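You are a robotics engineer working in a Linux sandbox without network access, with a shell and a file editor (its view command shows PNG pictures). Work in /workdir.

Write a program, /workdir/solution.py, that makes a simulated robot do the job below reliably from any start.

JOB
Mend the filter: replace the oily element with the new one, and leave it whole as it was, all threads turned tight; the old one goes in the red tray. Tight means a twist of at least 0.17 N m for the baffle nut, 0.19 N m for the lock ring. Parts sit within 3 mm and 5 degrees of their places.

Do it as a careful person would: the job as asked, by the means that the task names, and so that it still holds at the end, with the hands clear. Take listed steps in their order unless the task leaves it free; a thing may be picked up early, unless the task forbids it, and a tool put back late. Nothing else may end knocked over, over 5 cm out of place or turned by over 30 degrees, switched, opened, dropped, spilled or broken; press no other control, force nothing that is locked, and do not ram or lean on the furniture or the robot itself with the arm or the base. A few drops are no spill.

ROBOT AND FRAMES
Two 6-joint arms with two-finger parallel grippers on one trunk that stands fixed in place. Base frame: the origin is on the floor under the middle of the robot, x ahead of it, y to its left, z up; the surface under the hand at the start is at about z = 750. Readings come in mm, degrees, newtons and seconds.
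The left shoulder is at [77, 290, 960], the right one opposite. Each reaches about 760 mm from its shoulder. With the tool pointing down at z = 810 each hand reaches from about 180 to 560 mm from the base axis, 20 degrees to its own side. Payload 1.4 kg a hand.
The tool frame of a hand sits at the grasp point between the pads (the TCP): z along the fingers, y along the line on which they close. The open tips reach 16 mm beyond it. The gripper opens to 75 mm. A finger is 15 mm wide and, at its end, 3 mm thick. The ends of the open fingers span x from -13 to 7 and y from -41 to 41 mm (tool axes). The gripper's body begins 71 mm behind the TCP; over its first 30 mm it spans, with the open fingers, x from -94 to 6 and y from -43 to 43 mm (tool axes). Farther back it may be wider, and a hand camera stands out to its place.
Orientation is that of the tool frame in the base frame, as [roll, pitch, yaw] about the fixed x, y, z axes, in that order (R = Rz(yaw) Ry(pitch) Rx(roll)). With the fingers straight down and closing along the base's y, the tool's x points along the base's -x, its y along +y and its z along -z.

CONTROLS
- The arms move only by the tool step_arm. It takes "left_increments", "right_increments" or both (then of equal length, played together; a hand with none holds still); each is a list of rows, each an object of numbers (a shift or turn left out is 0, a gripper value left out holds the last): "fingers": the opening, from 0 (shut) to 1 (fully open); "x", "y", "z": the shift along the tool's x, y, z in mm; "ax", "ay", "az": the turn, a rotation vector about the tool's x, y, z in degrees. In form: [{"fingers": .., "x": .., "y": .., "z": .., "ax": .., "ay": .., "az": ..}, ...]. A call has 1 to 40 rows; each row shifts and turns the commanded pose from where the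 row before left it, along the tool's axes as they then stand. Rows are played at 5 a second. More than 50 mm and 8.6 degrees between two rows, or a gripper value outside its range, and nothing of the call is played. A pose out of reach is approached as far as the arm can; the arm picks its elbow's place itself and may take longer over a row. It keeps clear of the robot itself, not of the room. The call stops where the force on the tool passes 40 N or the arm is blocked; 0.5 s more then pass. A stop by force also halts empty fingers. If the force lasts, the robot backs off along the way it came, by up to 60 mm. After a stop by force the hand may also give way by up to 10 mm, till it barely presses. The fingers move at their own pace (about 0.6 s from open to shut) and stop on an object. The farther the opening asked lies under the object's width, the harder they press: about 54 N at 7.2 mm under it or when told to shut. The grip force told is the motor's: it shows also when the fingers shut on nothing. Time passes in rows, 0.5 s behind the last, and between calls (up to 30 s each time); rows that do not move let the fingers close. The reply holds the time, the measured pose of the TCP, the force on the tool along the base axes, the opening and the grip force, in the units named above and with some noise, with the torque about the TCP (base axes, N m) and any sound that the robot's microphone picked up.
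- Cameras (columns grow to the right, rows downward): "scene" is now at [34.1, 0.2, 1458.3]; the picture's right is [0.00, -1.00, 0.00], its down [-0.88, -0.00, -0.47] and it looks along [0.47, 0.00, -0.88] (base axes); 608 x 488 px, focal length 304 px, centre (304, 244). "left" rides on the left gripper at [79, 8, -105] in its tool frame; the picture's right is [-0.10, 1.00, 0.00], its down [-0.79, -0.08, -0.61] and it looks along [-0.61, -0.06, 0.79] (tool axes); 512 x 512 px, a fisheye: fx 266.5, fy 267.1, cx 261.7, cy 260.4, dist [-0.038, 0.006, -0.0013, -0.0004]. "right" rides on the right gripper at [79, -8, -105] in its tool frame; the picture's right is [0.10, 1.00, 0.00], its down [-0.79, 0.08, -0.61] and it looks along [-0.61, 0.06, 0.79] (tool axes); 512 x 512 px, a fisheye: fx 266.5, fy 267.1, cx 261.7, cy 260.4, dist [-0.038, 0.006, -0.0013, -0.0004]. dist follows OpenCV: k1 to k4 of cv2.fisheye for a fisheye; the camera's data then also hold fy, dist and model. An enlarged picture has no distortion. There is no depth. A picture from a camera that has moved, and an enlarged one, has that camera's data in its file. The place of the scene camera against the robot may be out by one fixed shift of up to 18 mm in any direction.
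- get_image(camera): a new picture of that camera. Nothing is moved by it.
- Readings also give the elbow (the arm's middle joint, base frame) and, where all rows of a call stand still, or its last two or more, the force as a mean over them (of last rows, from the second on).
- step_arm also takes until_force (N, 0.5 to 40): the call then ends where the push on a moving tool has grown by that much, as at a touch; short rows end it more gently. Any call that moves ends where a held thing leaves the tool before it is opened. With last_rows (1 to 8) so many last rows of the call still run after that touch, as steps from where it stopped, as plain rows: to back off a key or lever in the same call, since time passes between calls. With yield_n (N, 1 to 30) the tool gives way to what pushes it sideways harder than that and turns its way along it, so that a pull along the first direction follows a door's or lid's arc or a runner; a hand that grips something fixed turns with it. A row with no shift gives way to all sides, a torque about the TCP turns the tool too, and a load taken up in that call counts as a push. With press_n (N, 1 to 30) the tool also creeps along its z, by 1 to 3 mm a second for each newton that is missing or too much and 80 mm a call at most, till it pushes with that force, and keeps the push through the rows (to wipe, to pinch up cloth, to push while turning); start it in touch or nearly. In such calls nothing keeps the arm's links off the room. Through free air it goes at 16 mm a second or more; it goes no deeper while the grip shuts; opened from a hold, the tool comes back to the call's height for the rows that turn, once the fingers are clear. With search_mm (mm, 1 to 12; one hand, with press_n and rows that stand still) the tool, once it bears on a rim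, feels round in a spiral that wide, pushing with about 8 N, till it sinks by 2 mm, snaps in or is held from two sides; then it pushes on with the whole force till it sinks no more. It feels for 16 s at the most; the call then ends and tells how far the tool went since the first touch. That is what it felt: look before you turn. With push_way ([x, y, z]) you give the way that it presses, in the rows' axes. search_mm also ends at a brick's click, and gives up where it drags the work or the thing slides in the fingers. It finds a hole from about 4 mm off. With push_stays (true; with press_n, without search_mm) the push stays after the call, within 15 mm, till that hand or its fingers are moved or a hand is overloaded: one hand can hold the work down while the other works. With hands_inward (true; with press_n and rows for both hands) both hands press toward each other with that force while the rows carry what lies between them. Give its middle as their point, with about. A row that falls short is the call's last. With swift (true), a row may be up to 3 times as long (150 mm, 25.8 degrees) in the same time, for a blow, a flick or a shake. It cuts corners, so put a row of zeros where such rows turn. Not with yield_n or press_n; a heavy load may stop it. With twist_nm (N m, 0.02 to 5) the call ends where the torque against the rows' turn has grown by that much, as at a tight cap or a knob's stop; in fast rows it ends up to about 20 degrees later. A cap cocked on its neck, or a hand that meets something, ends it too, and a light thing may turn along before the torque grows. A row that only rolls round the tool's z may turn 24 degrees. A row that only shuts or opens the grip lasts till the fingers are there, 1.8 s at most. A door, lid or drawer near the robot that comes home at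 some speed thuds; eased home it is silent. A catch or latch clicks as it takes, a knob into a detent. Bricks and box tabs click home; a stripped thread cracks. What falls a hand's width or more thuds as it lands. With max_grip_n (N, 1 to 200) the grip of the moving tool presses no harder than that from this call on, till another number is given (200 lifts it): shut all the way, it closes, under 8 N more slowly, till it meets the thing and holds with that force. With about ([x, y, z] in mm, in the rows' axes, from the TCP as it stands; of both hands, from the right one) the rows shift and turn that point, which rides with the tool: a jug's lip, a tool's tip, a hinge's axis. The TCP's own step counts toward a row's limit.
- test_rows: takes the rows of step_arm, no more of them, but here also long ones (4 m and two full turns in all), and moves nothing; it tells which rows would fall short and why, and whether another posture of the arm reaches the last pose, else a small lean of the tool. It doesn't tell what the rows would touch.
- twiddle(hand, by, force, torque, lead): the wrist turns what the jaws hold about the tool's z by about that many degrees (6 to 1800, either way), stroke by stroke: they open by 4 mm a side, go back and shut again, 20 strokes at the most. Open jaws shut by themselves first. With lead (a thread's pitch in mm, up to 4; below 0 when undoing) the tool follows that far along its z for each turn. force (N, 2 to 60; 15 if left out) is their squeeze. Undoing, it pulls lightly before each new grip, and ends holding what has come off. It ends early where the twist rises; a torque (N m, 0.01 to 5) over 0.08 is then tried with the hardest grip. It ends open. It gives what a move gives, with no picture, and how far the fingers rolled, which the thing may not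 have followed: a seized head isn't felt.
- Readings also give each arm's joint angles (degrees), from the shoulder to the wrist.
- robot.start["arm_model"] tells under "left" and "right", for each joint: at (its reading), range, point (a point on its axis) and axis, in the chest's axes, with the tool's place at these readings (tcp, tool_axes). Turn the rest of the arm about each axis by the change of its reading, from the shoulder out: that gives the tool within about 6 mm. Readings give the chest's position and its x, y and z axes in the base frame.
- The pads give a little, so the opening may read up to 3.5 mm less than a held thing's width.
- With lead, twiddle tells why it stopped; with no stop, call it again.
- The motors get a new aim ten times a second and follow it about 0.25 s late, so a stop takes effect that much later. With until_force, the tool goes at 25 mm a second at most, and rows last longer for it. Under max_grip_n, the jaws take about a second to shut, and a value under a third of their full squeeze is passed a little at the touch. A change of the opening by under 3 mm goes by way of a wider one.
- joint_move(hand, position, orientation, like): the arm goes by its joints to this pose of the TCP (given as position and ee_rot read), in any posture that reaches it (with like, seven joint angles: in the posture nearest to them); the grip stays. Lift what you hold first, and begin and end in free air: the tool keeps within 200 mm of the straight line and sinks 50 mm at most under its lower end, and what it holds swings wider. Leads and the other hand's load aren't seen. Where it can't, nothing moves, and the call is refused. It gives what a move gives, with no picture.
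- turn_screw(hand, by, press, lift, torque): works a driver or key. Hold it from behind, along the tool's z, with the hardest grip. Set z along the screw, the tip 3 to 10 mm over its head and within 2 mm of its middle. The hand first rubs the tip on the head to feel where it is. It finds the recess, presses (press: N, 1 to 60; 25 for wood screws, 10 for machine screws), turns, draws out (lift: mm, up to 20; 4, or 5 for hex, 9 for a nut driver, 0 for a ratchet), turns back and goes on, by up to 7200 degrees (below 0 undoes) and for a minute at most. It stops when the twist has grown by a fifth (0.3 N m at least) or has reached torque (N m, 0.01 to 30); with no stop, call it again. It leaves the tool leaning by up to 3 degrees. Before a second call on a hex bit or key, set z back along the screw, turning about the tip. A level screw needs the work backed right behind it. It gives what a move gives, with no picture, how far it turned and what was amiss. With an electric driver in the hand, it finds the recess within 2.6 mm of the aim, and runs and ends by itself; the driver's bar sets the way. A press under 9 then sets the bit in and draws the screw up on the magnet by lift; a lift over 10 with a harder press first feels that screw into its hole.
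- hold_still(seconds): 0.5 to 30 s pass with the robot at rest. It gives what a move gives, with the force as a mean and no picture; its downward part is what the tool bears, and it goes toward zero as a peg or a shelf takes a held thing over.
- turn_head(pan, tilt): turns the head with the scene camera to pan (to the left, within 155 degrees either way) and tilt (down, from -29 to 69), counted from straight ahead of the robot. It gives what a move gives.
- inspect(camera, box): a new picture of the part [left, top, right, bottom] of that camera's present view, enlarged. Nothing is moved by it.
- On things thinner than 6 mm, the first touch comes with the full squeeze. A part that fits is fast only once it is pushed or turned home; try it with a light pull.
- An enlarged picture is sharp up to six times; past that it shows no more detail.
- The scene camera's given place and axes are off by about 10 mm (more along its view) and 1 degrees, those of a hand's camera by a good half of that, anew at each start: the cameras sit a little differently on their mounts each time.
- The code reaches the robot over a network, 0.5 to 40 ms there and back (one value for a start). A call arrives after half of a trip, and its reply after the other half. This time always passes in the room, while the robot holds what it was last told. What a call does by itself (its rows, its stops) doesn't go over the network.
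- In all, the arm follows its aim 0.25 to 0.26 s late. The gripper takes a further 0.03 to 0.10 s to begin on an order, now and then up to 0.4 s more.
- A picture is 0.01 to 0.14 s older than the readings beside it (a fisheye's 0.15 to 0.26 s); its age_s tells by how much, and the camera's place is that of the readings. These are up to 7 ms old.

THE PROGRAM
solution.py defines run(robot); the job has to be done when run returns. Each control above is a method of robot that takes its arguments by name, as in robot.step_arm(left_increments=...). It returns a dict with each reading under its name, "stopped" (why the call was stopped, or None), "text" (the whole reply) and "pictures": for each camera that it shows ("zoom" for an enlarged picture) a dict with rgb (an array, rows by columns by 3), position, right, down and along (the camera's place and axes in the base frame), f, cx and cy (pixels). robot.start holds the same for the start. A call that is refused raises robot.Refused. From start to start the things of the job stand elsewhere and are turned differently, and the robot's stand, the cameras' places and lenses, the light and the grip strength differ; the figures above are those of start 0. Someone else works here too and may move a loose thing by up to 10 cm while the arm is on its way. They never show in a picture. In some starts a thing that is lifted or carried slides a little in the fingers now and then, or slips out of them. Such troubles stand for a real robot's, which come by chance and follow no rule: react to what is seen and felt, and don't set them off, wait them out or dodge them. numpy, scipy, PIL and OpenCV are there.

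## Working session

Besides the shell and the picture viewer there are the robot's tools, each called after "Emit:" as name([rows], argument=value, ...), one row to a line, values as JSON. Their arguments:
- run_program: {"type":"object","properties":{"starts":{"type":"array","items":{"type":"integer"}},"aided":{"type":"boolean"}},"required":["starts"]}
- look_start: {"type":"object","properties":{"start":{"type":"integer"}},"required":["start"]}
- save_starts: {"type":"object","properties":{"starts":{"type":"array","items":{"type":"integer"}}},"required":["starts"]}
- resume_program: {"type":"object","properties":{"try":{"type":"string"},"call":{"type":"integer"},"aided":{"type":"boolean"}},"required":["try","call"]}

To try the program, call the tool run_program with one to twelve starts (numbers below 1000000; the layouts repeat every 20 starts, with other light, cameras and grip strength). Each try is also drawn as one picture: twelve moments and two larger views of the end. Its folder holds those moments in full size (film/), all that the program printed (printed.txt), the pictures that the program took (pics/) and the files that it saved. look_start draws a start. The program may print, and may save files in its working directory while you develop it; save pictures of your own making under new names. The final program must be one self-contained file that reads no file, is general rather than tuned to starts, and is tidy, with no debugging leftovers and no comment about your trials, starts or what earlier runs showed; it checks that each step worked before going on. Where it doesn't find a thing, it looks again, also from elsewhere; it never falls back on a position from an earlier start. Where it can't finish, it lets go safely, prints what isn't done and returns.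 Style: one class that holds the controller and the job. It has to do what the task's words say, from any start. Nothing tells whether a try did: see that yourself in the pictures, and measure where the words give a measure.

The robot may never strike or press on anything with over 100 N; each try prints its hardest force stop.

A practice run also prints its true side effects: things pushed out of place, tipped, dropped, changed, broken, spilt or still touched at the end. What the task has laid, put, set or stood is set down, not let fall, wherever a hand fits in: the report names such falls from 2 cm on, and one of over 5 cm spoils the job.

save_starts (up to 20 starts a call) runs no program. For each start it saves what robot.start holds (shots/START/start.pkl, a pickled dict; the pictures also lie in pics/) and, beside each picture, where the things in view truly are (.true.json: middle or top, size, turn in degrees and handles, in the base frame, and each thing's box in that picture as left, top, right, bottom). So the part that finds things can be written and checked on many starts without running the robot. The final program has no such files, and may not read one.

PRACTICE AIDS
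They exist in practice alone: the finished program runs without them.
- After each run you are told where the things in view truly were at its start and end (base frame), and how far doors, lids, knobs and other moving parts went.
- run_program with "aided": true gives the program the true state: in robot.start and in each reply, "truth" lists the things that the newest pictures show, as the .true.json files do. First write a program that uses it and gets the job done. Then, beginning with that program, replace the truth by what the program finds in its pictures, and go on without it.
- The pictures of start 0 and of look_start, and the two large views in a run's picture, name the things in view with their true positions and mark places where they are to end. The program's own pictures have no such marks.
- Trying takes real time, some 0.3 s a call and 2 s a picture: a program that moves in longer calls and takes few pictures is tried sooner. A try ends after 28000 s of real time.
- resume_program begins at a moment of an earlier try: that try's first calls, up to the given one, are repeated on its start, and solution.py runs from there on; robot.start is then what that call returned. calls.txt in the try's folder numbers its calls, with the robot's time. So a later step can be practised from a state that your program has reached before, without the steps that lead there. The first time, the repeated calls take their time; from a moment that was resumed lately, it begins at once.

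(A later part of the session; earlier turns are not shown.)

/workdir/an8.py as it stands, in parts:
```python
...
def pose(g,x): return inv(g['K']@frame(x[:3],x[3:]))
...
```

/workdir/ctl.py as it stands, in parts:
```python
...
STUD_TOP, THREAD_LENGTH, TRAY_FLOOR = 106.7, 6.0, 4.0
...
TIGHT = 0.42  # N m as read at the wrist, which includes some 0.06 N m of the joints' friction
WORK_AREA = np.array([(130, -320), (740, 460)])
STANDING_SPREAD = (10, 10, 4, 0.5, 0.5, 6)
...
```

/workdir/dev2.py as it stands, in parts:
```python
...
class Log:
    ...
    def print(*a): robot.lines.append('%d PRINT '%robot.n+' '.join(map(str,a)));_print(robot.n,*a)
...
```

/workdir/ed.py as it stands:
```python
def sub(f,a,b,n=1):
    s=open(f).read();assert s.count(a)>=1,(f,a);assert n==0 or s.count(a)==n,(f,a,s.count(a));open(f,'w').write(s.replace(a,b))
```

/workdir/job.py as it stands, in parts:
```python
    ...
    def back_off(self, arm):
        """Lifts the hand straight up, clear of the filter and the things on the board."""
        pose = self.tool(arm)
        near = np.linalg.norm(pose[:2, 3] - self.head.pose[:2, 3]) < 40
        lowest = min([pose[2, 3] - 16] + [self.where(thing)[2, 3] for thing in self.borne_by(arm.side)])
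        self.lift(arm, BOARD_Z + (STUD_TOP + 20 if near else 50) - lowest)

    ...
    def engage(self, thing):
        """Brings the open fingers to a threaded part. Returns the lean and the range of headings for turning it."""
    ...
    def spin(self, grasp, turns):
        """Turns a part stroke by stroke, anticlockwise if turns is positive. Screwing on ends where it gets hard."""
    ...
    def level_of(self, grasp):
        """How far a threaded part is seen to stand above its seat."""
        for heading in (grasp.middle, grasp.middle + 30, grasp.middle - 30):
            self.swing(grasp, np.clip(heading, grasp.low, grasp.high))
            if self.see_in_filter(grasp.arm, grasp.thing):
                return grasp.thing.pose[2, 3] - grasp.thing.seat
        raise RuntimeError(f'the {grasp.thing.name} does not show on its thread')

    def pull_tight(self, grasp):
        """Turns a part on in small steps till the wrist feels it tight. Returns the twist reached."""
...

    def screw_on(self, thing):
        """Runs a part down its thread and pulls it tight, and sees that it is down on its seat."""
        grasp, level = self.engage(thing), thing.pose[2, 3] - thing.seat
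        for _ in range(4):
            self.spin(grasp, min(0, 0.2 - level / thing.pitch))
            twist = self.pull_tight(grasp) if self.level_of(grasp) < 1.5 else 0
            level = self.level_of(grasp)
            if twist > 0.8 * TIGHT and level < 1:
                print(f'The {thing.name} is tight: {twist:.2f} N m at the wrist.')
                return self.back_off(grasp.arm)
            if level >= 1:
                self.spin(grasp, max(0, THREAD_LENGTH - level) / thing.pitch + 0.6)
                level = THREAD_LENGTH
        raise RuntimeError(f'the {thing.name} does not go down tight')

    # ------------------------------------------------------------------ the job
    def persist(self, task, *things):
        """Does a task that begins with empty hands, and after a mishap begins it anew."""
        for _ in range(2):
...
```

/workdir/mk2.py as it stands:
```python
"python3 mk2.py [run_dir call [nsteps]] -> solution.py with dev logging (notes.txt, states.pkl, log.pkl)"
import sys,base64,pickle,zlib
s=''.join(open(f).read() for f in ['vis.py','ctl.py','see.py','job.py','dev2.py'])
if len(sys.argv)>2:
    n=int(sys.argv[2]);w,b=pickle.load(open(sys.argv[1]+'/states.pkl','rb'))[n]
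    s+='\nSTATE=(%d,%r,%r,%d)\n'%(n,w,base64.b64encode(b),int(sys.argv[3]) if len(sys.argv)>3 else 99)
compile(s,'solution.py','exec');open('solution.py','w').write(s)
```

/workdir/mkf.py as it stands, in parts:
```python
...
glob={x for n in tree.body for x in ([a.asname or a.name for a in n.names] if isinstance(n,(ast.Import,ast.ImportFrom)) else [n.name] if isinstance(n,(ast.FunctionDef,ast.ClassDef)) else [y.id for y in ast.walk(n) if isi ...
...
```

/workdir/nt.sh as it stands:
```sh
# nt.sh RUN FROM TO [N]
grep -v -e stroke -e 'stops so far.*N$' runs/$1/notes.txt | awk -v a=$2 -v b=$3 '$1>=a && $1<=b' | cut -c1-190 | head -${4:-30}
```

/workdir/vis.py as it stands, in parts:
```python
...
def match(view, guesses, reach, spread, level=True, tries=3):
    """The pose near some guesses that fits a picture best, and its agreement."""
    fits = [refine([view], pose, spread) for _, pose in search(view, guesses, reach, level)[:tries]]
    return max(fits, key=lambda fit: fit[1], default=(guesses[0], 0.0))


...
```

```bash
cd /workdir; sed -n 1,60p off2.py
```

```text
exec(''.join(open('/workdir/'+f).read() for f in ['vis.py','ctl.py','see.py','job.py','dev2.py']))
import sys,glob
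from PIL import Image
from lib0 import load,truth
def overlay(view,pose,k=1):
    p,solids,others=view
    M=marks_in(p,pose,solids,others,5);off,cl=find_edges(p,M,2.5);im=cv2.resize(p['rgb'],None,fx=k,fy=k,interpolation=cv2.INTER_CUBIC)
    for u,e,c in zip(M.pixels,off,cl):
        cv2.circle(im,(int((u[0]*k+(k-1)/2)*16),int((u[1]*k+(k-1)/2)*16)),14,(0,255,0) if abs(e)<1.2 and c>.3 else (255,0,0),-1,shift=4)
    return im
def sheet(ims,name,cols=3):
    h=max(m.shape[0] for m in ims);w=max(m.shape[1] for m in ims);M=np.zeros((h*((len(ims)+cols-1)//cols),w*min(cols,len(ims)),3),np.uint8)
    for i,m in enumerate(ims): M[h*(i//cols):,w*(i%cols):][:m.shape[0],:m.shape[1]]=m
    Image.fromarray(M).save(name)
class Stop(Exception): pass
class Fake:
    "replays a log; raises Stop where the calls differ"
    class Refused(Exception): pass
    def __init__(s,L): s.L=L;s.start=L[0][2];s.n=0;s.T={};s.lines=[];s.states={};s.first=0
    def __getattr__(s,n):
        def g(**k):
            i=s.n-s.first+1
            if i>=len(s.L) or s.L[i][0]!=n or s.n>=s.last: raise Stop(s.n,n)
            s.n+=1;r=s.L[i][2]
            if r['pictures']: s.T={t['name']:t for t in r.get('truth',[])}
            return r
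        return g
def replay(run,start=0,last=10**6,first=0):
    "returns job, list of (call, note args, view, fitted pose)"
    R=Fake(load(run));R.last=last;R.first=first;out=[];cur={}
    global refine
    if not hasattr(refine,'raw'):
        raw=refine
        def refine(views,pose,*a,**k):
            r=raw(views,pose,*a,**k);refine.fits.append((views[0],*r));return r
        refine.raw=raw
    refine.fits=[]
    def nt(J,*a):
        note(J,*a)
        if refine.fits and isinstance(a[-1],float):
            f=[x for x in refine.fits if x[2]==a[-1]]
            if f: out.append(SimpleNamespace(n=R.n,kind=a[0],name=a[1],view=f[-1][0],pose=f[-1][1],q=a[-1],T=R.T,line=R.lines[-1],head=J.head.pose))
        refine.fits=[]
    FilterJob.note=nt
    if start:
        w,b=pickle.load(open(run+'/states.pkl','rb'))[start];J=undump(b,R);R.n=start;S=J.steps();S=S[[x for x,_ in S].index(w):]
    else: J=FilterJob(R);S=J.steps()
    try:
        for w,f in S: f()
    except (Stop,RuntimeError) as e: print('replay ended',repr(e))
    return J,out
```

```bash
cd /workdir && mkdir -p bak/v034 && cp vis.py ctl.py see.py job.py bak/v034/ && python3 - <<'EOF'
from ed import sub
s=open('job.py').read()
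a=s.index("    def screw_on(self, thing):");b=s.index("    # ------------------------------------------------------------------ the job")
s=s[:a]+'''    def screw_on(self, thing):
        """Runs a part down its thread and pulls it tight. One that sticks on the way is run off and started anew."""
        grasp, level, stuck = self.engage(thing), thing.pose[2, 3] - thing.seat, False
        for _ in range(4):
            if stuck:
                self.spin(grasp, max(0, THREAD_LENGTH - level) / thing.pitch + 0.6)
                level = THREAD_LENGTH
            self.spin(grasp, min(0, 0.2 - level / thing.pitch))
            before, level = level, self.level_of(grasp)
            stuck = level > max(SEATED, before - 0.7)
            if level < SEATED:
                twist, level = self.pull_tight(grasp), self.level_of(grasp)
                if twist > 0.8 * TIGHT and level < SEATED:
                    print(f'The {thing.name} is tight: {twist:.2f} N m at the wrist.')
                    return self.back_off(grasp.arm)
        raise RuntimeError(f'the {thing.name} does not go down tight')

'''+s[b:]
open('job.py','w').write(s)
sub('ctl.py',"WORK_AREA =","SEATED = 2.5  # mm above its seat within which a threaded part is seen once it is down\nWORK_AREA =")
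EOF
python3 - <<'EOF'
import glob,re,collections
import numpy as np
D=collections.defaultdict(list)
seat={'bowl':54,'baffle':86,'new element':60,'oily element':60}
for d in sorted(glob.glob('/workdir/runs/034_*')+glob.glob('/workdir/runs/030_*')+glob.glob('/workdir/runs/029_*')+glob.glob('/workdir/runs/033_*')):
    try:L=open(d+'/notes.txt').read().split('\n')
    except: continue
    for l in L:
        m=re.match(r'\d+ \d+s level (.*?) \[(.*?)\]\[(.*?)\] (\S+)',l)
        if m and float(m[4])>0.45:
            z=float(m[2].split()[2]);t=np.hypot(*map(float,m[3].split()[:2]))
            if m[1] in seat: D['lev '+m[1]].append(z-seat[m[1]])
            D['tilt '+m[1]].append(t)
        m=re.match(r'\d+ \d+s grip (.*?) \[(.*?)\]\[(.*?)\] (\S+)',l)
        if m: D['gap '+m[1]].append(float(m[4]))
        m=re.match(r'\d+ \d+s stroke (.*?) (-?\d\.\d+) (\S+)',l)
        if m: D['sgap '+m[1]].append(float(m[3]));D['stw '+m[1]].append(float(m[2]))
        m=re.match(r'\d+ \d+s tray .*\] (\d\.\d\d)',l)
        if m and '034' in d: D['tray'].append(float(m[1]))
        m=re.match(r'\d+ \d+s down (.*?) \[(.*?)\]',l)
        if m: D['down '+m[1]].append(float(m[2].split()[2])-759)
for k in sorted(D): print(k.ljust(20),len(D[k]),np.percentile(D[k],[0,2,50,98,100]).round(2))
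EOF
```

```text
down baffle          43 [-0.3   0.04  1.3   3.25  3.5 ]
down baffle nut      44 [-0.6  -0.51  0.9   2.13  2.3 ]
down bowl            43 [0.1  0.1  1.   2.62 2.7 ]
down new element     1 [4.6 4.6 4.6 4.6 4.6]
down oily element    47 [0.3  1.22 4.7  6.4  6.4 ]
gap baffle           90 [32.   32.   32.4  33.02 33.1 ]
gap baffle nut       94 [23.3  23.3  23.9  24.33 24.5 ]
gap bowl             89 [40.4 40.5 40.8 41.4 42.1]
gap new element      46 [26.1  26.28 26.8  27.3  27.3 ]
gap oily element     50 [26.3 26.4 26.8 27.2 27.2]
lev baffle           89 [-0.7 -0.6  0.   1.   1.1]
lev bowl             90 [-0.6  -0.52  0.    0.52  0.6 ]
lev new element      43 [-0.2  -0.12  0.1   0.73  0.9 ]
lev oily element     49 [-0.1  -0.    0.1   0.81  1.  ]
sgap baffle nut      1326 [23.  23.3 23.8 24.3 24.5]
sgap lock ring       874 [58.2 58.5 59.3 59.8 60. ]
stw baffle nut       1326 [-0.14 -0.11 -0.03  0.1   0.13]
stw lock ring        874 [-0.15 -0.12 -0.04  0.12  0.17]
tilt baffle          89 [0.1  0.18 0.61 1.09 1.14]
tilt baffle nut      222 [0.   0.1  0.51 1.21 1.36]
tilt bowl            90 [0.   0.   0.2  0.71 0.81]
tilt lock ring       150 [0.36 0.41 0.67 0.92 1.1 ]
tilt new element     43 [0.3  0.35 0.78 1.19 1.56]
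tilt oily element    49 [0.14 0.14 0.51 0.82 1.24]
tray                 13 [0.96 0.96 0.97 0.97 0.97]
```

```bash
cd /workdir && sh nt.sh 034_start308 195 225 12; echo ...; sh nt.sh 034_start308 340 372 20; echo; sh nt.sh 034_start310 480 520 30; python3 mk2.py runs/034_start301 505
```

```text
195 484s held baffle nut [-0.7 -0.1 -0. ][-1.6  1.   0. ] 0.76
200 489s held baffle nut [ 0.8 -0.2 -0. ][-0.9 -2.5  0. ] 0.67
202 493s down baffle nut [299.3 211.2 760.7][  0.7  -0.5 152.8] [-3.6, 0.2, 10.0]
207 498s stands baffle nut [300.3 210.9 761.1][ 0.2  0.2 -0. ] 0.82
207 498s STEP take off the baffle
213 507s filter left [ 0.4 -1.3  0. ][ 0.  -0.   0.1] 0.90
213 507s level baffle [-0.  -0.  86.1][ 0.1  0.3 -0. ] 0.97
215 511s grip baffle [ 1.8 -0.2  2.5][0.  0.2 0.2] 32.90
219 516s held baffle [-0.   0.1  0. ][-0.   0.1  0. ] 0.85
222 521s held baffle [ 0.2 -0.1 -0. ][-0. -0.  0.] 0.85
224 525s down baffle [436.7 222.8 761.8][ -0.1  -0.1 163.1] [-0.9, 1.4, 6.4]
...
341 688s filter left [-0.2 -0.3  0.4][0. 0. 0.] 0.88
341 688s level baffle [ 0.  -0.2 86. ][ 0.7  0.3 -0. ] 0.93
341 688s STEP put the baffle nut back
348 694s stands baffle nut [323.7 172.7 760.6][-0. -0. -0.] 0.08
348 PRINT Trying again: the baffle nut is not where it was.
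353 698s stands baffle nut [315.5 171.1 759.7][ 0.  0. -0.] 0.01
358 702s about baffle nut [285.6 141.1 759.2][0. 0. 0.] 0.95
365 707s stands baffle nut [284.5 143.4 760.5][ 0.2  0.3 -0. ] 0.82
369 717s grip baffle nut [0.8 0.5 0.1][0.1 0.2 0. ] 24.00

480 993s STEP put back the bowl with its guard and ring
484 998s stands bowl [307.8 215.  759. ][-0.1 -0.2  9.3] 0.80
486 1003s missed bowl 45.40
489 1006s grip bowl [-0.2  0.  -0.9][ 0.2 -0.  -0.2] 40.90
493 1011s held bowl [-0.2 -0.4  0.5][-0.   0.3  0. ] 0.71
496 1016s filter left [-1.7 -0.3 -0. ][0. 0. 0.] 0.90
496 1016s held bowl [-0.1  0.2  0.5][ 0.1 -0.3  0. ] 0.77
499 1020s filter left [-0.2  0.6 -0.4][ 0.   0.  -0.1] 0.91
499 1020s held bowl [-0.   0.1  0.3][-0.1 -0.2  0. ] 0.78
502 1023s filter left [ 0.4  0.  -0.2][ 0.   0.  -0.1] 0.89
502 1023s held bowl [-0.1  0.1  0.2][ 0.  -0.1  0. ] 0.76
503 1026s lower bowl [ 1.9  0.  94.1][   0.     0.1 -146.2] 85 [3.6, -3.6, 6.4]
507 1034s filter left [ 0.  -0.5  0.3][ 0.  0. -0.] 0.88
507 1034s held bowl [ 0.1 -0.1  0.2][-0.2 -0.3  0. ] 0.76
508 1037s lower bowl [ 1.4  0.8 94.2][   0.5   -0.1 -146.3] 85 [1.4, -3.5, 8.8]
512 1046s filter left [-0.2  0.7 -0.1][ 0.   0.  -0.1] 0.89
512 1046s held bowl [0.  0.  0.2][-0.1 -0.1  0. ] 0.79
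513 1048s lower bowl [-0.6  0.8 83.8][   0.7    0.1 -146.5] 85 [1.0, 0.2, 1.2]
514 1050s lower bowl [ 0.3  0.8 72.2][   0.8    0.1 -146.5] 73.81 [-0.8, 1.5, 0.2]
515 1052s lower bowl [ 0.4 -0.1 59.2][   0.9   -0.3 -146.4] 62.24 [1.4, -0.2, 1.4]
516 1054s lower bowl [ 0.1  0.2 54.9][   0.9   -0.2 -146.5] 51.50 [-1.1, 2.5, 3.5]
```

Emit:
resume_program(try="034_start301", call=505)

```text
start 301: the program ran to its end; ended at 1230 s after 65 calls; force stops 0; side effects: none; picture: runs/035_start301/film.png
truly, at the start (base frame, mm): filter head middle [366.0, 65.0, 812.0], turned -44.0 degrees; new element middle [364.0, 214.0, 772.0], turned -1.0 degrees; baffle middle [366.0, 65.0, 849.0], turned -44.0 degrees; filter bowl middle [366.0, 65.0, 843.0], turned -44.0 degrees; bowl guard middle [366.0, 65.0, 838.0], turned -44.0 degrees; baffle nut middle [366.0, 65.0, 859.0], turned -44.0 degrees; lock ring middle [366.0, 65.0, 813.0], turned -44.0 degrees; red tray top [549.0, -147.0, 763.0], turned -46.0 degrees; filter kit board middle [432.0, 46.0, 757.0], turned -46.0 degrees; scrap tray middle [549.0, -147.0, 771.0], turned -46.0 degrees; air filter leaflet middle [615.0, 304.0, 883.0], turned -45.0 degrees
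truly, at the end (base frame, mm): filter head middle [367.0, 65.0, 812.0], turned -45.0 degrees; new element middle [367.0, 64.0, 832.0], turned -30.0 degrees; baffle middle [366.0, 65.0, 849.0], turned -67.0 degrees; filter bowl middle [366.0, 64.0, 843.0], turned -44.0 degrees; bowl guard middle [366.0, 65.0, 838.0], turned -44.0 degrees; baffle nut middle [367.0, 65.0, 859.0], turned 55.0 degrees; lock ring middle [367.0, 65.0, 813.0], turned 169.0 degrees; oily element middle [550.0, -144.0, 776.0], turned -52.0 degrees; red tray top [549.0, -147.0, 763.0], turned -46.0 degrees; batch press air lever middle [329.0, 711.0, 794.0], turned to 0.0 degrees (shut 90.0, open 0.0); air filter leaflet middle [615.0, 304.0, 883.0], turned -45.0 degrees
truly, parts that move: batch press air lever turns from 90 (shut) to 0 (open) degrees: 0 at the start, 0 to 0 on the way, 0 at the end
564 The lock ring is tight: 0.61 N m at the wrist.
565 The filter has its new element and is closed tight; the oily one is in the red tray.
```

```bash
cd /workdir && mkdir -p bak/v035 && cp vis.py ctl.py see.py job.py bak/v035/ && python3 mkf.py && grep -n "open(\|pickle\|truth\|note\|DEV" solution.py; grep -n "#" solution.py | grep -v -- "-----"; md5sum solution.py; cp solution.py bak/v035/solution.py
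```

```text
unused method __init__
unused global run
unused local tool self
unused local above self
unused local is_resting self
unused local attitudes self
1501 lines; longest 148
402:# Heights count from a part's foot, levels from the foot of the filter head. hold: height of the fingertips in a grasp;
403:# width: the opening then; seat: its level in the filter; gate: the level at which it first has to fit closely;
404:# light, firm: the squeezes (N) with which a threaded part is spun, and broken loose or pulled tight.
419:TIGHT = 0.42  # N m as read at the wrist, which includes some 0.06 N m of the joints' friction
420:SEATED = 2.5  # mm above its seat within which a threaded part is seen once it is down
434:BODY_FRONT, BODY_TOP = 180, 875  # the plate that bears the arms lies within this x and z
435:SPARE = 26  # mm by which the fingers open wider than a thing
437:PROBES = (0, 2, -2, 3.5, -3.5)  # mm along the camera's view, in which a held part's place is least sure
439:# Stands from which the filter is sighted: swing of the heading, lean, distance back along the heading, and height.
bd312502f486152a13f3f9163178d5d4  solution.py
```

Emit:
run_program(starts=[312,313,314,315,316,317,318,319,320,321,322,323])

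```text
start 312: the program ran to its end; ended at 1179 s after 574 calls; force stops 0; side effects: none; picture: runs/036_start312/film.png
truly, at the start (base frame, mm): filter head middle [373.0, 110.0, 812.0], turned -24.0 degrees; new element middle [225.0, 53.0, 772.0], turned -89.0 degrees; baffle middle [373.0, 110.0, 849.0], turned -24.0 degrees; filter bowl middle [373.0, 110.0, 843.0], turned -24.0 degrees; bowl guard middle [373.0, 110.0, 838.0], turned -24.0 degrees; baffle nut middle [373.0, 110.0, 859.0], turned -24.0 degrees; lock ring middle [373.0, 110.0, 813.0], turned -24.0 degrees; red tray top [499.0, -174.0, 763.0], turned -46.0 degrees; filter kit board middle [384.0, 20.0, 757.0], turned -46.0 degrees; air filter leaflet middle [580.0, 268.0, 883.0], turned -45.0 degrees; scrap tray middle [499.0, -174.0, 771.0], turned -46.0 degrees
truly, at the end (base frame, mm): filter head middle [374.0, 109.0, 812.0], turned -24.0 degrees; new element middle [374.0, 110.0, 832.0], turned -88.0 degrees; baffle middle [374.0, 110.0, 849.0], turned -23.0 degrees; filter bowl middle [373.0, 109.0, 843.0], turned -23.0 degrees; bowl guard middle [374.0, 109.0, 838.0], turned -23.0 degrees; baffle nut middle [374.0, 109.0, 859.0], turned 139.0 degrees; lock ring middle [374.0, 109.0, 813.0], turned -168.0 degrees; oily element middle [500.0, -169.0, 776.0], turned -34.0 degrees; red tray top [499.0, -174.0, 763.0], turned -46.0 degrees; batch press air lever middle [294.0, 676.0, 794.0], turned to 0.0 degrees (shut 90.0, open 0.0); air filter leaflet middle [580.0, 268.0, 883.0], turned -45.0 degrees; scrap tray middle [499.0, -174.0, 771.0], turned -46.0 degrees
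truly, parts that move: batch press air lever turns from 90 (shut) to 0 (open) degrees: 0 at the start, 0 to 0 on the way, 0 at the end
The baffle nut is tight: 0.42 N m at the wrist.
The lock ring is tight: 0.46 N m at the wrist.
The filter has its new element and is closed tight; the oily one is in the red tray.

start 313: the program ran to its end; ended at 1186 s after 559 calls; force stops 0; side effects: none; picture: runs/036_start313/film.png
truly, at the start (base frame, mm): filter head middle [458.0, -122.0, 812.0], turned -50.0 degrees; new element middle [506.0, 45.0, 772.0], turned 13.0 degrees; filter bowl middle [458.0, -122.0, 843.0], turned -50.0 degrees; bowl guard middle [458.0, -122.0, 838.0], turned -50.0 degrees; baffle nut middle [458.0, -122.0, 859.0], turned -50.0 degrees; lock ring middle [458.0, -122.0, 813.0], turned -50.0 degrees; red tray top [584.0, -256.0, 763.0], turned -47.0 degrees; filter kit board middle [470.0, -61.0, 757.0], turned -47.0 degrees; scrap tray middle [584.0, -256.0, 771.0], turned -47.0 degrees; air filter leaflet middle [580.0, 268.0, 883.0], turned -45.0 degrees
truly, at the end (base frame, mm): filter head middle [458.0, -122.0, 812.0], turned -50.0 degrees; new element middle [458.0, -122.0, 832.0], turned -1.0 degrees; baffle middle [458.0, -122.0, 849.0], turned -51.0 degrees; filter bowl middle [458.0, -122.0, 843.0], turned -54.0 degrees; bowl guard middle [458.0, -122.0, 838.0], turned -54.0 degrees; baffle nut middle [458.0, -122.0, 859.0], turned 138.0 degrees; lock ring middle [458.0, -122.0, 813.0], turned 176.0 degrees; oily element middle [576.0, -259.0, 776.0], turned -19.0 degrees; red tray top [585.0, -256.0, 763.0], turned -47.0 degrees; batch press air lever middle [294.0, 676.0, 794.0],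 turned to 0.0 degrees (shut 90.0, open 0.0); air filter leaflet middle [580.0, 268.0, 883.0], turned -45.0 degrees; scrap tray middle [585.0, -256.0, 771.0], turned -47.0 degrees
truly, parts that move: batch press air lever turns from 90 (shut) to 0 (open) degrees: 0 at the start, 0 to 0 on the way, 0 at the end
Trying again: the baffle nut is not where it was.
The baffle nut is tight: 0.44 N m at the wrist.
Trying again: the fingers missed the bowl.
The lock ring is tight: 0.44 N m at the wrist.
The filter has its new element and is closed tight; the oily one is in the red tray.

start 314: the program ran to its end; ended at 1162 s after 552 calls; force stops 0; side effects: none; picture: runs/036_start314/film.png
truly, at the start (base frame, mm): filter head middle [399.0, 91.0, 812.0], turned -35.0 degrees; new element middle [496.0, 143.0, 772.0], turned 130.0 degrees; filter bowl middle [399.0, 91.0, 843.0], turned -35.0 degrees; bowl guard middle [399.0, 91.0, 838.0], turned -35.0 degrees; baffle nut middle [399.0, 91.0, 859.0], turned -35.0 degrees; lock ring middle [399.0, 91.0, 813.0], turned -35.0 degrees; red tray top [607.0, -109.0, 763.0], turned -44.0 degrees; filter kit board middle [484.0, 80.0, 757.0], turned -44.0 degrees; scrap tray middle [607.0, -109.0, 771.0], turned -44.0 degrees; air filter leaflet middle [650.0, 339.0, 883.0], turned -45.0 degrees
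truly, at the end (base frame, mm): filter head middle [400.0, 90.0, 812.0], turned -35.0 degrees; new element middle [400.0, 91.0, 832.0], turned -167.0 degrees; baffle middle [400.0, 91.0, 849.0], turned -35.0 degrees; filter bowl middle [399.0, 91.0, 843.0], turned -35.0 degrees; bowl guard middle [400.0, 90.0, 838.0], turned -35.0 degrees; baffle nut middle [400.0, 90.0, 859.0], turned 152.0 degrees; lock ring middle [400.0, 90.0, 813.0], turned -178.0 degrees; oily element middle [607.0, -103.0, 776.0], turned -63.0 degrees; red tray top [607.0, -109.0, 763.0], turned -44.0 degrees; air filter leaflet middle [650.0, 339.0, 883.0], turned -45.0 degrees; batch press air lever middle [365.0, 746.0, 794.0], turned to 0.0 degrees (shut 90.0, open 0.0)
truly, parts that move: batch press air lever turns from 90 (shut) to 0 (open) degrees: 0 at the start, 0 to 0 on the way, 0 at the end
The baffle nut is tight: 0.50 N m at the wrist.
The lock ring is tight: 0.45 N m at the wrist.
The filter has its new element and is closed tight; the oily one is in the red tray.

start 315: the program ran to its end; ended at 1216 s after 563 calls; force stops 0; side effects: none; picture: runs/036_start315/film.png
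truly, at the start (base frame, mm): filter head middle [443.0, 98.0, 812.0], turned -99.0 degrees; new element middle [572.0, 162.0, 772.0], turned 44.0 degrees; filter bowl middle [443.0, 98.0, 843.0], turned -99.0 degrees; bowl guard middle [443.0, 98.0, 838.0], turned -99.0 degrees; baffle nut middle [443.0, 98.0, 859.0], turned -99.0 degrees; lock ring middle [443.0, 98.0, 813.0], turned -99.0 degrees; red tray top [577.0, -96.0, 763.0], turned -46.0 degrees; filter kit board middle [461.0, 97.0, 757.0], turned -46.0 degrees; air filter leaflet middle [650.0, 339.0, 883.0], turned -45.0 degrees; scrap tray middle [577.0, -96.0, 771.0], turned -46.0 degrees
truly, at the end (base frame, mm): filter head middle [444.0, 98.0, 812.0], turned -99.0 degrees; new element middle [444.0, 98.0, 832.0], turned 31.0 degrees; baffle middle [443.0, 98.0, 849.0], turned -101.0 degrees; filter bowl middle [443.0, 98.0, 843.0], turned -97.0 degrees; bowl guard middle [443.0, 98.0, 838.0], turned -98.0 degrees; baffle nut middle [444.0, 98.0, 859.0], turned 70.0 degrees; lock ring middle [444.0, 98.0, 813.0], turned 121.0 degrees; oily element middle [579.0, -93.0, 776.0], turned -98.0 degrees; red tray top [577.0, -96.0, 763.0], turned -46.0 degrees; air filter leaflet middle [650.0, 339.0, 883.0], turned -45.0 degrees; batch press air lever middle [365.0, 746.0, 794.0], turned to 0.0 degrees (shut 90.0, open 0.0); filter kit board middle [461.0, 97.0, 757.0], turned -46.0 degrees
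truly, parts that move: batch press air lever turns from 90 (shut) to 0 (open) degrees: 0 at the start, 0 to 0 on the way, 0 at the end
The baffle nut is tight: 0.45 N m at the wrist.
The lock ring is tight: 0.42 N m at the wrist.
The filter has its new element and is closed tight; the oily one is in the red tray.

start 316: the program ran to its end; ended at 1167 s after 563 calls; force stops 0; side effects: none; picture: runs/036_start316/film.png
truly, at the start (base frame, mm): filter head middle [396.0, 22.0, 812.0], turned -53.0 degrees; new element middle [291.0, 137.0, 772.0], turned 28.0 degrees; baffle middle [396.0, 22.0, 849.0], turned -53.0 degrees; filter bowl middle [396.0, 22.0, 843.0], turned -53.0 degrees; bowl guard middle [396.0, 22.0, 838.0], turned -53.0 degrees; baffle nut middle [396.0, 22.0, 859.0], turned -53.0 degrees; lock ring middle [396.0, 22.0, 813.0], turned -53.0 degrees; red tray top [505.0, -159.0, 763.0], turned -46.0 degrees; filter kit board middle [388.0, 34.0, 757.0], turned -46.0 degrees; scrap tray middle [505.0, -159.0, 771.0], turned -46.0 degrees; air filter leaflet middle [509.0, 339.0, 883.0], turned -45.0 degrees
truly, at the end (base frame, mm): filter head middle [397.0, 21.0, 812.0], turned -53.0 degrees; new element middle [397.0, 21.0, 832.0], turned 23.0 degrees; baffle middle [396.0, 21.0, 849.0], turned -55.0 degrees; filter bowl middle [396.0, 22.0, 843.0], turned -50.0 degrees; bowl guard middle [396.0, 22.0, 838.0], turned -50.0 degrees; baffle nut middle [397.0, 21.0, 859.0], turned 115.0 degrees; lock ring middle [397.0, 21.0, 813.0], turned 166.0 degrees; oily element middle [506.0, -153.0, 776.0], turned -53.0 degrees; red tray top [506.0, -159.0, 763.0], turned -46.0 degrees; air filter leaflet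 middle [509.0, 339.0, 883.0], turned -45.0 degrees; piping chart middle [628.0, 501.0, 867.0], turned -45.0 degrees; scrap tray middle [506.0, -159.0, 771.0], turned -46.0 degrees
The baffle nut is tight: 0.43 N m at the wrist.
The lock ring is tight: 0.62 N m at the wrist.
The filter has its new element and is closed tight; the oily one is in the red tray.

start 317: the program ran to its end; ended at 1120 s after 511 calls; force stops 0; side effects: none; picture: runs/036_start317/film.png
truly, at the start (base frame, mm): filter head middle [427.0, 54.0, 812.0], turned -52.0 degrees; new element middle [487.0, 139.0, 772.0], turned 12.0 degrees; baffle middle [427.0, 54.0, 849.0], turned -52.0 degrees; filter bowl middle [427.0, 54.0, 843.0], turned -52.0 degrees; bowl guard middle [427.0, 54.0, 838.0], turned -52.0 degrees; baffle nut middle [427.0, 54.0, 859.0], turned -52.0 degrees; lock ring middle [427.0, 54.0, 813.0], turned -52.0 degrees; red tray top [551.0, -61.0, 763.0], turned -43.0 degrees; filter kit board middle [423.0, 126.0, 757.0], turned -43.0 degrees; scrap tray middle [551.0, -61.0, 771.0], turned -43.0 degrees; air filter leaflet middle [598.0, 363.0, 883.0], turned -45.0 degrees
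truly, at the end (base frame, mm): filter head middle [427.0, 54.0, 812.0], turned -52.0 degrees; new element middle [427.0, 54.0, 832.0], turned -25.0 degrees; baffle middle [427.0, 54.0, 849.0], turned -51.0 degrees; filter bowl middle [428.0, 53.0, 843.0], turned -52.0 degrees; bowl guard middle [428.0, 53.0, 838.0], turned -52.0 degrees; baffle nut middle [427.0, 54.0, 859.0], turned 102.0 degrees; lock ring middle [427.0, 54.0, 813.0], turned 162.0 degrees; oily element middle [557.0, -61.0, 776.0], turned -28.0 degrees; red tray top [551.0, -61.0, 763.0], turned -43.0 degrees; air filter leaflet middle [598.0, 363.0, 883.0], turned -45.0 degrees; filter kit board middle [423.0, 126.0, 757.0], turned -43.0 degrees; batch press air lever middle [329.0, 782.0, 794.0], turned to 0.0 degrees (shut 90.0, open 0.0)
truly, parts that move: batch press air lever turns from 90 (shut) to 0 (open) degrees: 0 at the start, 0 to 0 on the way, 0 at the end
The baffle nut is tight: 0.42 N m at the wrist.
The lock ring is tight: 0.75 N m at the wrist.
The filter has its new element and is closed tight; the oily one is in the red tray.

start 318: the program ran to its end; ended at 1161 s after 551 calls; force stops 0; side effects: none; picture: runs/036_start318/film.png
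truly, at the start (base frame, mm): filter head middle [359.0, 6.0, 812.0], turned -46.0 degrees; new element middle [240.0, 89.0, 772.0], turned -160.0 degrees; baffle middle [359.0, 6.0, 849.0], turned -46.0 degrees; filter bowl middle [359.0, 6.0, 843.0], turned -46.0 degrees; bowl guard middle [359.0, 6.0, 838.0], turned -46.0 degrees; baffle nut middle [359.0, 6.0, 859.0], turned -46.0 degrees; lock ring middle [359.0, 6.0, 813.0], turned -46.0 degrees; red tray top [477.0, -145.0, 763.0], turned -46.0 degrees; filter kit board middle [361.0, 48.0, 757.0], turned -46.0 degrees; scrap tray middle [477.0, -145.0, 771.0], turned -46.0 degrees; air filter leaflet middle [544.0, 304.0, 883.0], turned -45.0 degrees
truly, at the end (base frame, mm): filter head middle [360.0, 6.0, 812.0], turned -46.0 degrees; new element middle [360.0, 6.0, 832.0], turned -152.0 degrees; baffle middle [360.0, 6.0, 849.0], turned -45.0 degrees; filter bowl middle [360.0, 6.0, 843.0], turned -49.0 degrees; bowl guard middle [360.0, 6.0, 838.0], turned -49.0 degrees; baffle nut middle [360.0, 6.0, 859.0], turned 138.0 degrees; lock ring middle [360.0, 6.0, 813.0], turned 173.0 degrees; oily element middle [476.0, -141.0, 776.0], turned -45.0 degrees; red tray top [477.0, -145.0, 763.0], turned -46.0 degrees; air filter leaflet middle [544.0, 304.0, 883.0], turned -45.0 degrees; batch press air lever middle [258.0, 711.0, 794.0], turned to 0.0 degrees (shut 90.0, open 0.0); scrap tray middle [477.0, -145.0, 771.0], turned -46.0 degrees; piping chart middle [664.0, 466.0, 867.0], turned -45.0 degrees; filter kit board middle [361.0, 48.0, 757.0], turned -46.0 degrees
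truly, parts that move: batch press air lever turns from 90 (shut) to 0 (open) degrees: 0 at the start, 0 to 0 on the way, 0 at the end
The baffle nut is tight: 0.48 N m at the wrist.
The lock ring is tight: 0.78 N m at the wrist.
The filter has its new element and is closed tight; the oily one is in the red tray.

start 319: the program ran to its end; ended at 1138 s after 517 calls; force stops 0; side effects: none; picture: runs/036_start319/film.png
truly, at the start (base frame, mm): filter head middle [435.0, 264.0, 812.0], turned -61.0 degrees; new element middle [324.0, 152.0, 772.0], turned -107.0 degrees; filter bowl middle [435.0, 264.0, 843.0], turned -61.0 degrees; bowl guard middle [435.0, 264.0, 838.0], turned -61.0 degrees; lock ring middle [435.0, 264.0, 813.0], turned -61.0 degrees; red tray top [548.0, -10.0, 763.0], turned -46.0 degrees; scrap tray middle [548.0, -10.0, 771.0], turned -46.0 degrees; filter kit board middle [430.0, 182.0, 757.0], turned -46.0 degrees; air filter leaflet middle [615.0, 445.0, 883.0], turned -45.0 degrees
truly, at the end (base frame, mm): filter head middle [436.0, 264.0, 812.0], turned -61.0 degrees; new element middle [435.0, 264.0, 832.0], turned -82.0 degrees; baffle middle [435.0, 264.0, 849.0], turned -60.0 degrees; filter bowl middle [435.0, 264.0, 843.0], turned -61.0 degrees; bowl guard middle [436.0, 264.0, 838.0], turned -61.0 degrees; baffle nut middle [436.0, 264.0, 859.0], turned 117.0 degrees; lock ring middle [436.0, 264.0, 813.0], turned 156.0 degrees; oily element middle [551.0, -12.0, 776.0], turned -62.0 degrees; red tray top [548.0, -10.0, 763.0], turned -46.0 degrees; filter kit board middle [430.0, 182.0, 757.0], turned -46.0 degrees; air filter leaflet middle [615.0, 445.0, 883.0], turned -45.0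 degrees
The baffle nut is tight: 0.43 N m at the wrist.
The lock ring is tight: 0.43 N m at the wrist.
The filter has its new element and is closed tight; the oily one is in the red tray.

start 320: the program ran to its end; ended at 1166 s after 538 calls; force stops 0; side effects: none; picture: runs/036_start320/film.png
truly, at the start (base frame, mm): filter head middle [368.0, 60.0, 812.0], turned -80.0 degrees; new element middle [479.0, 135.0, 772.0], turned 27.0 degrees; baffle middle [368.0, 60.0, 849.0], turned -80.0 degrees; filter bowl middle [368.0, 60.0, 843.0], turned -80.0 degrees; bowl guard middle [368.0, 60.0, 838.0], turned -80.0 degrees; baffle nut middle [368.0, 60.0, 859.0], turned -80.0 degrees; lock ring middle [368.0, 60.0, 813.0], turned -80.0 degrees; red tray top [562.0, -158.0, 763.0], turned -46.0 degrees; filter kit board middle [445.0, 35.0, 757.0], turned -46.0 degrees; scrap tray middle [562.0, -158.0, 771.0], turned -46.0 degrees; air filter leaflet middle [564.0, 326.0, 883.0], turned -45.0 degrees
truly, at the end (base frame, mm): filter head middle [368.0, 60.0, 812.0], turned -80.0 degrees; new element middle [368.0, 60.0, 832.0], turned 10.0 degrees; baffle middle [368.0, 61.0, 849.0], turned -81.0 degrees; filter bowl middle [368.0, 60.0, 843.0], turned -81.0 degrees; bowl guard middle [368.0, 59.0, 838.0], turned -82.0 degrees; baffle nut middle [368.0, 60.0, 859.0], turned 80.0 degrees; lock ring middle [368.0, 60.0, 813.0], turned 139.0 degrees; oily element middle [562.0, -155.0, 776.0], turned -87.0 degrees; red tray top [562.0, -159.0, 763.0], turned -46.0 degrees; air filter leaflet middle [564.0, 326.0, 883.0], turned -45.0 degrees; batch press air lever middle [294.0, 746.0, 794.0], turned to 0.0 degrees (shut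 90.0, open 0.0)
truly, parts that move: batch press air lever turns from 90 (shut) to 0 (open) degrees: 0 at the start, 0 to 0 on the way, 0 at the end
The baffle nut is tight: 0.43 N m at the wrist.
The lock ring is tight: 0.46 N m at the wrist.
The filter has its new element and is closed tight; the oily one is in the red tray.

start 321: the program ran to its end; ended at 1155 s after 542 calls; force stops 0; side effects: none; picture: runs/036_start321/film.png
truly, at the start (base frame, mm): filter head middle [366.0, 65.0, 812.0], turned -44.0 degrees; new element middle [364.0, 214.0, 772.0], turned -1.0 degrees; baffle middle [366.0, 65.0, 849.0], turned -44.0 degrees; filter bowl middle [366.0, 65.0, 843.0], turned -44.0 degrees; bowl guard middle [366.0, 65.0, 838.0], turned -44.0 degrees; baffle nut middle [366.0, 65.0, 859.0], turned -44.0 degrees; lock ring middle [366.0, 65.0, 813.0], turned -44.0 degrees; red tray top [549.0, -147.0, 763.0], turned -46.0 degrees; filter kit board middle [432.0, 46.0, 757.0], turned -46.0 degrees; air filter leaflet middle [615.0, 304.0, 883.0], turned -45.0 degrees; scrap tray middle [549.0, -147.0, 771.0], turned -46.0 degrees
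truly, at the end (base frame, mm): filter head middle [367.0, 65.0, 812.0], turned -44.0 degrees; new element middle [366.0, 65.0, 832.0], turned -25.0 degrees; baffle middle [366.0, 64.0, 849.0], turned -46.0 degrees; filter bowl middle [367.0, 65.0, 843.0], turned -45.0 degrees; bowl guard middle [367.0, 65.0, 838.0], turned -45.0 degrees; baffle nut middle [367.0, 65.0, 859.0], turned 148.0 degrees; lock ring middle [367.0, 65.0, 813.0], turned 174.0 degrees; oily element middle [549.0, -145.0, 776.0], turned -52.0 degrees; red tray top [549.0, -147.0, 763.0], turned -46.0 degrees; batch press air lever middle [329.0, 711.0, 794.0], turned to 0.0 degrees (shut 90.0, open 0.0); air filter leaflet middle [615.0, 304.0, 883.0], turned -45.0 degrees
truly, parts that move: batch press air lever turns from 90 (shut) to 0 (open) degrees: 0 at the start, 0 to 0 on the way, 0 at the end
The baffle nut is tight: 0.42 N m at the wrist.
The lock ring is tight: 0.43 N m at the wrist.
The filter has its new element and is closed tight; the oily one is in the red tray.

start 322: the program ran to its end; ended at 1162 s after 626 calls; force stops 0; side effects: none; picture: runs/036_start322/film.png
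truly, at the start (base frame, mm): filter head middle [310.0, 142.0, 812.0], turned -42.0 degrees; new element middle [209.0, 258.0, 772.0], turned 43.0 degrees; baffle middle [310.0, 142.0, 849.0], turned -42.0 degrees; filter bowl middle [310.0, 142.0, 843.0], turned -42.0 degrees; bowl guard middle [310.0, 142.0, 838.0], turned -42.0 degrees; baffle nut middle [310.0, 142.0, 859.0], turned -42.0 degrees; lock ring middle [310.0, 142.0, 813.0], turned -42.0 degrees; red tray top [448.0, -56.0, 763.0], turned -45.0 degrees; scrap tray middle [448.0, -56.0, 771.0], turned -45.0 degrees; filter kit board middle [329.0, 135.0, 757.0], turned -45.0 degrees; air filter leaflet middle [509.0, 410.0, 883.0], turned -45.0 degrees
truly, at the end (base frame, mm): filter head middle [310.0, 142.0, 812.0], turned -43.0 degrees; new element middle [310.0, 142.0, 832.0], turned -5.0 degrees; baffle middle [310.0, 143.0, 849.0], turned -98.0 degrees; filter bowl middle [310.0, 143.0, 843.0], turned -42.0 degrees; bowl guard middle [310.0, 142.0, 838.0], turned -42.0 degrees; baffle nut middle [310.0, 142.0, 859.0], turned 22.0 degrees; lock ring middle [310.0, 142.0, 813.0], turned 174.0 degrees; oily element middle [449.0, -53.0, 776.0], turned -28.0 degrees; red tray top [448.0, -57.0, 763.0], turned -45.0 degrees; air filter leaflet middle [509.0, 410.0, 883.0], turned -45.0 degrees; filter kit board middle [329.0, 135.0, 757.0], turned -45.0 degrees; piping chart middle [628.0, 572.0, 867.0], turned -45.0 degrees
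Trying again: the baffle is not where it was.
The baffle nut is tight: 0.45 N m at the wrist.
The lock ring is tight: 0.42 N m at the wrist.
The filter has its new element and is closed tight; the oily one is in the red tray.

start 323: the program ran to its end; ended at 1144 s after 524 calls; force stops 0; side effects: none; picture: runs/036_start323/film.png
truly, at the start (base frame, mm): filter head middle [434.0, 57.0, 812.0], turned -56.0 degrees; new element middle [355.0, 233.0, 772.0], turned -86.0 degrees; baffle middle [434.0, 57.0, 849.0], turned -56.0 degrees; filter bowl middle [434.0, 57.0, 843.0], turned -56.0 degrees; bowl guard middle [434.0, 57.0, 838.0], turned -56.0 degrees; baffle nut middle [434.0, 57.0, 859.0], turned -56.0 degrees; lock ring middle [434.0, 57.0, 813.0], turned -56.0 degrees; red tray top [544.0, -79.0, 763.0], turned -45.0 degrees; filter kit board middle [425.0, 112.0, 757.0], turned -45.0 degrees; scrap tray middle [544.0, -79.0, 771.0], turned -45.0 degrees; air filter leaflet middle [617.0, 370.0, 883.0], turned -45.0 degrees
truly, at the end (base frame, mm): filter head middle [434.0, 57.0, 812.0], turned -56.0 degrees; new element middle [434.0, 57.0, 832.0], turned -108.0 degrees; baffle middle [435.0, 57.0, 849.0], turned -30.0 degrees; filter bowl middle [434.0, 58.0, 843.0], turned -56.0 degrees; bowl guard middle [434.0, 57.0, 838.0], turned -56.0 degrees; baffle nut middle [434.0, 57.0, 859.0], turned 124.0 degrees; lock ring middle [434.0, 57.0, 813.0], turned 166.0 degrees; oily element middle [550.0, -86.0, 776.0], turned -60.0 degrees; red tray top [545.0, -79.0, 763.0], turned -45.0 degrees; air filter leaflet middle [617.0, 370.0, 883.0], turned -45.0 degrees; filter kit board middle [425.0, 112.0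, 757.0], turned -45.0 degrees; batch press air lever middle [329.0, 782.0, 794.0], turned to 0.0 degrees (shut 90.0, open 0.0)
truly, parts that move: batch press air lever turns from 90 (shut) to 0 (open) degrees: 0 at the start, 0 to 0 on the way, 0 at the end
The baffle nut is tight: 0.51 N m at the wrist.
The lock ring is tight: 0.43 N m at the wrist.
The filter has its new element and is closed tight; the oily one is in the red tray.
```

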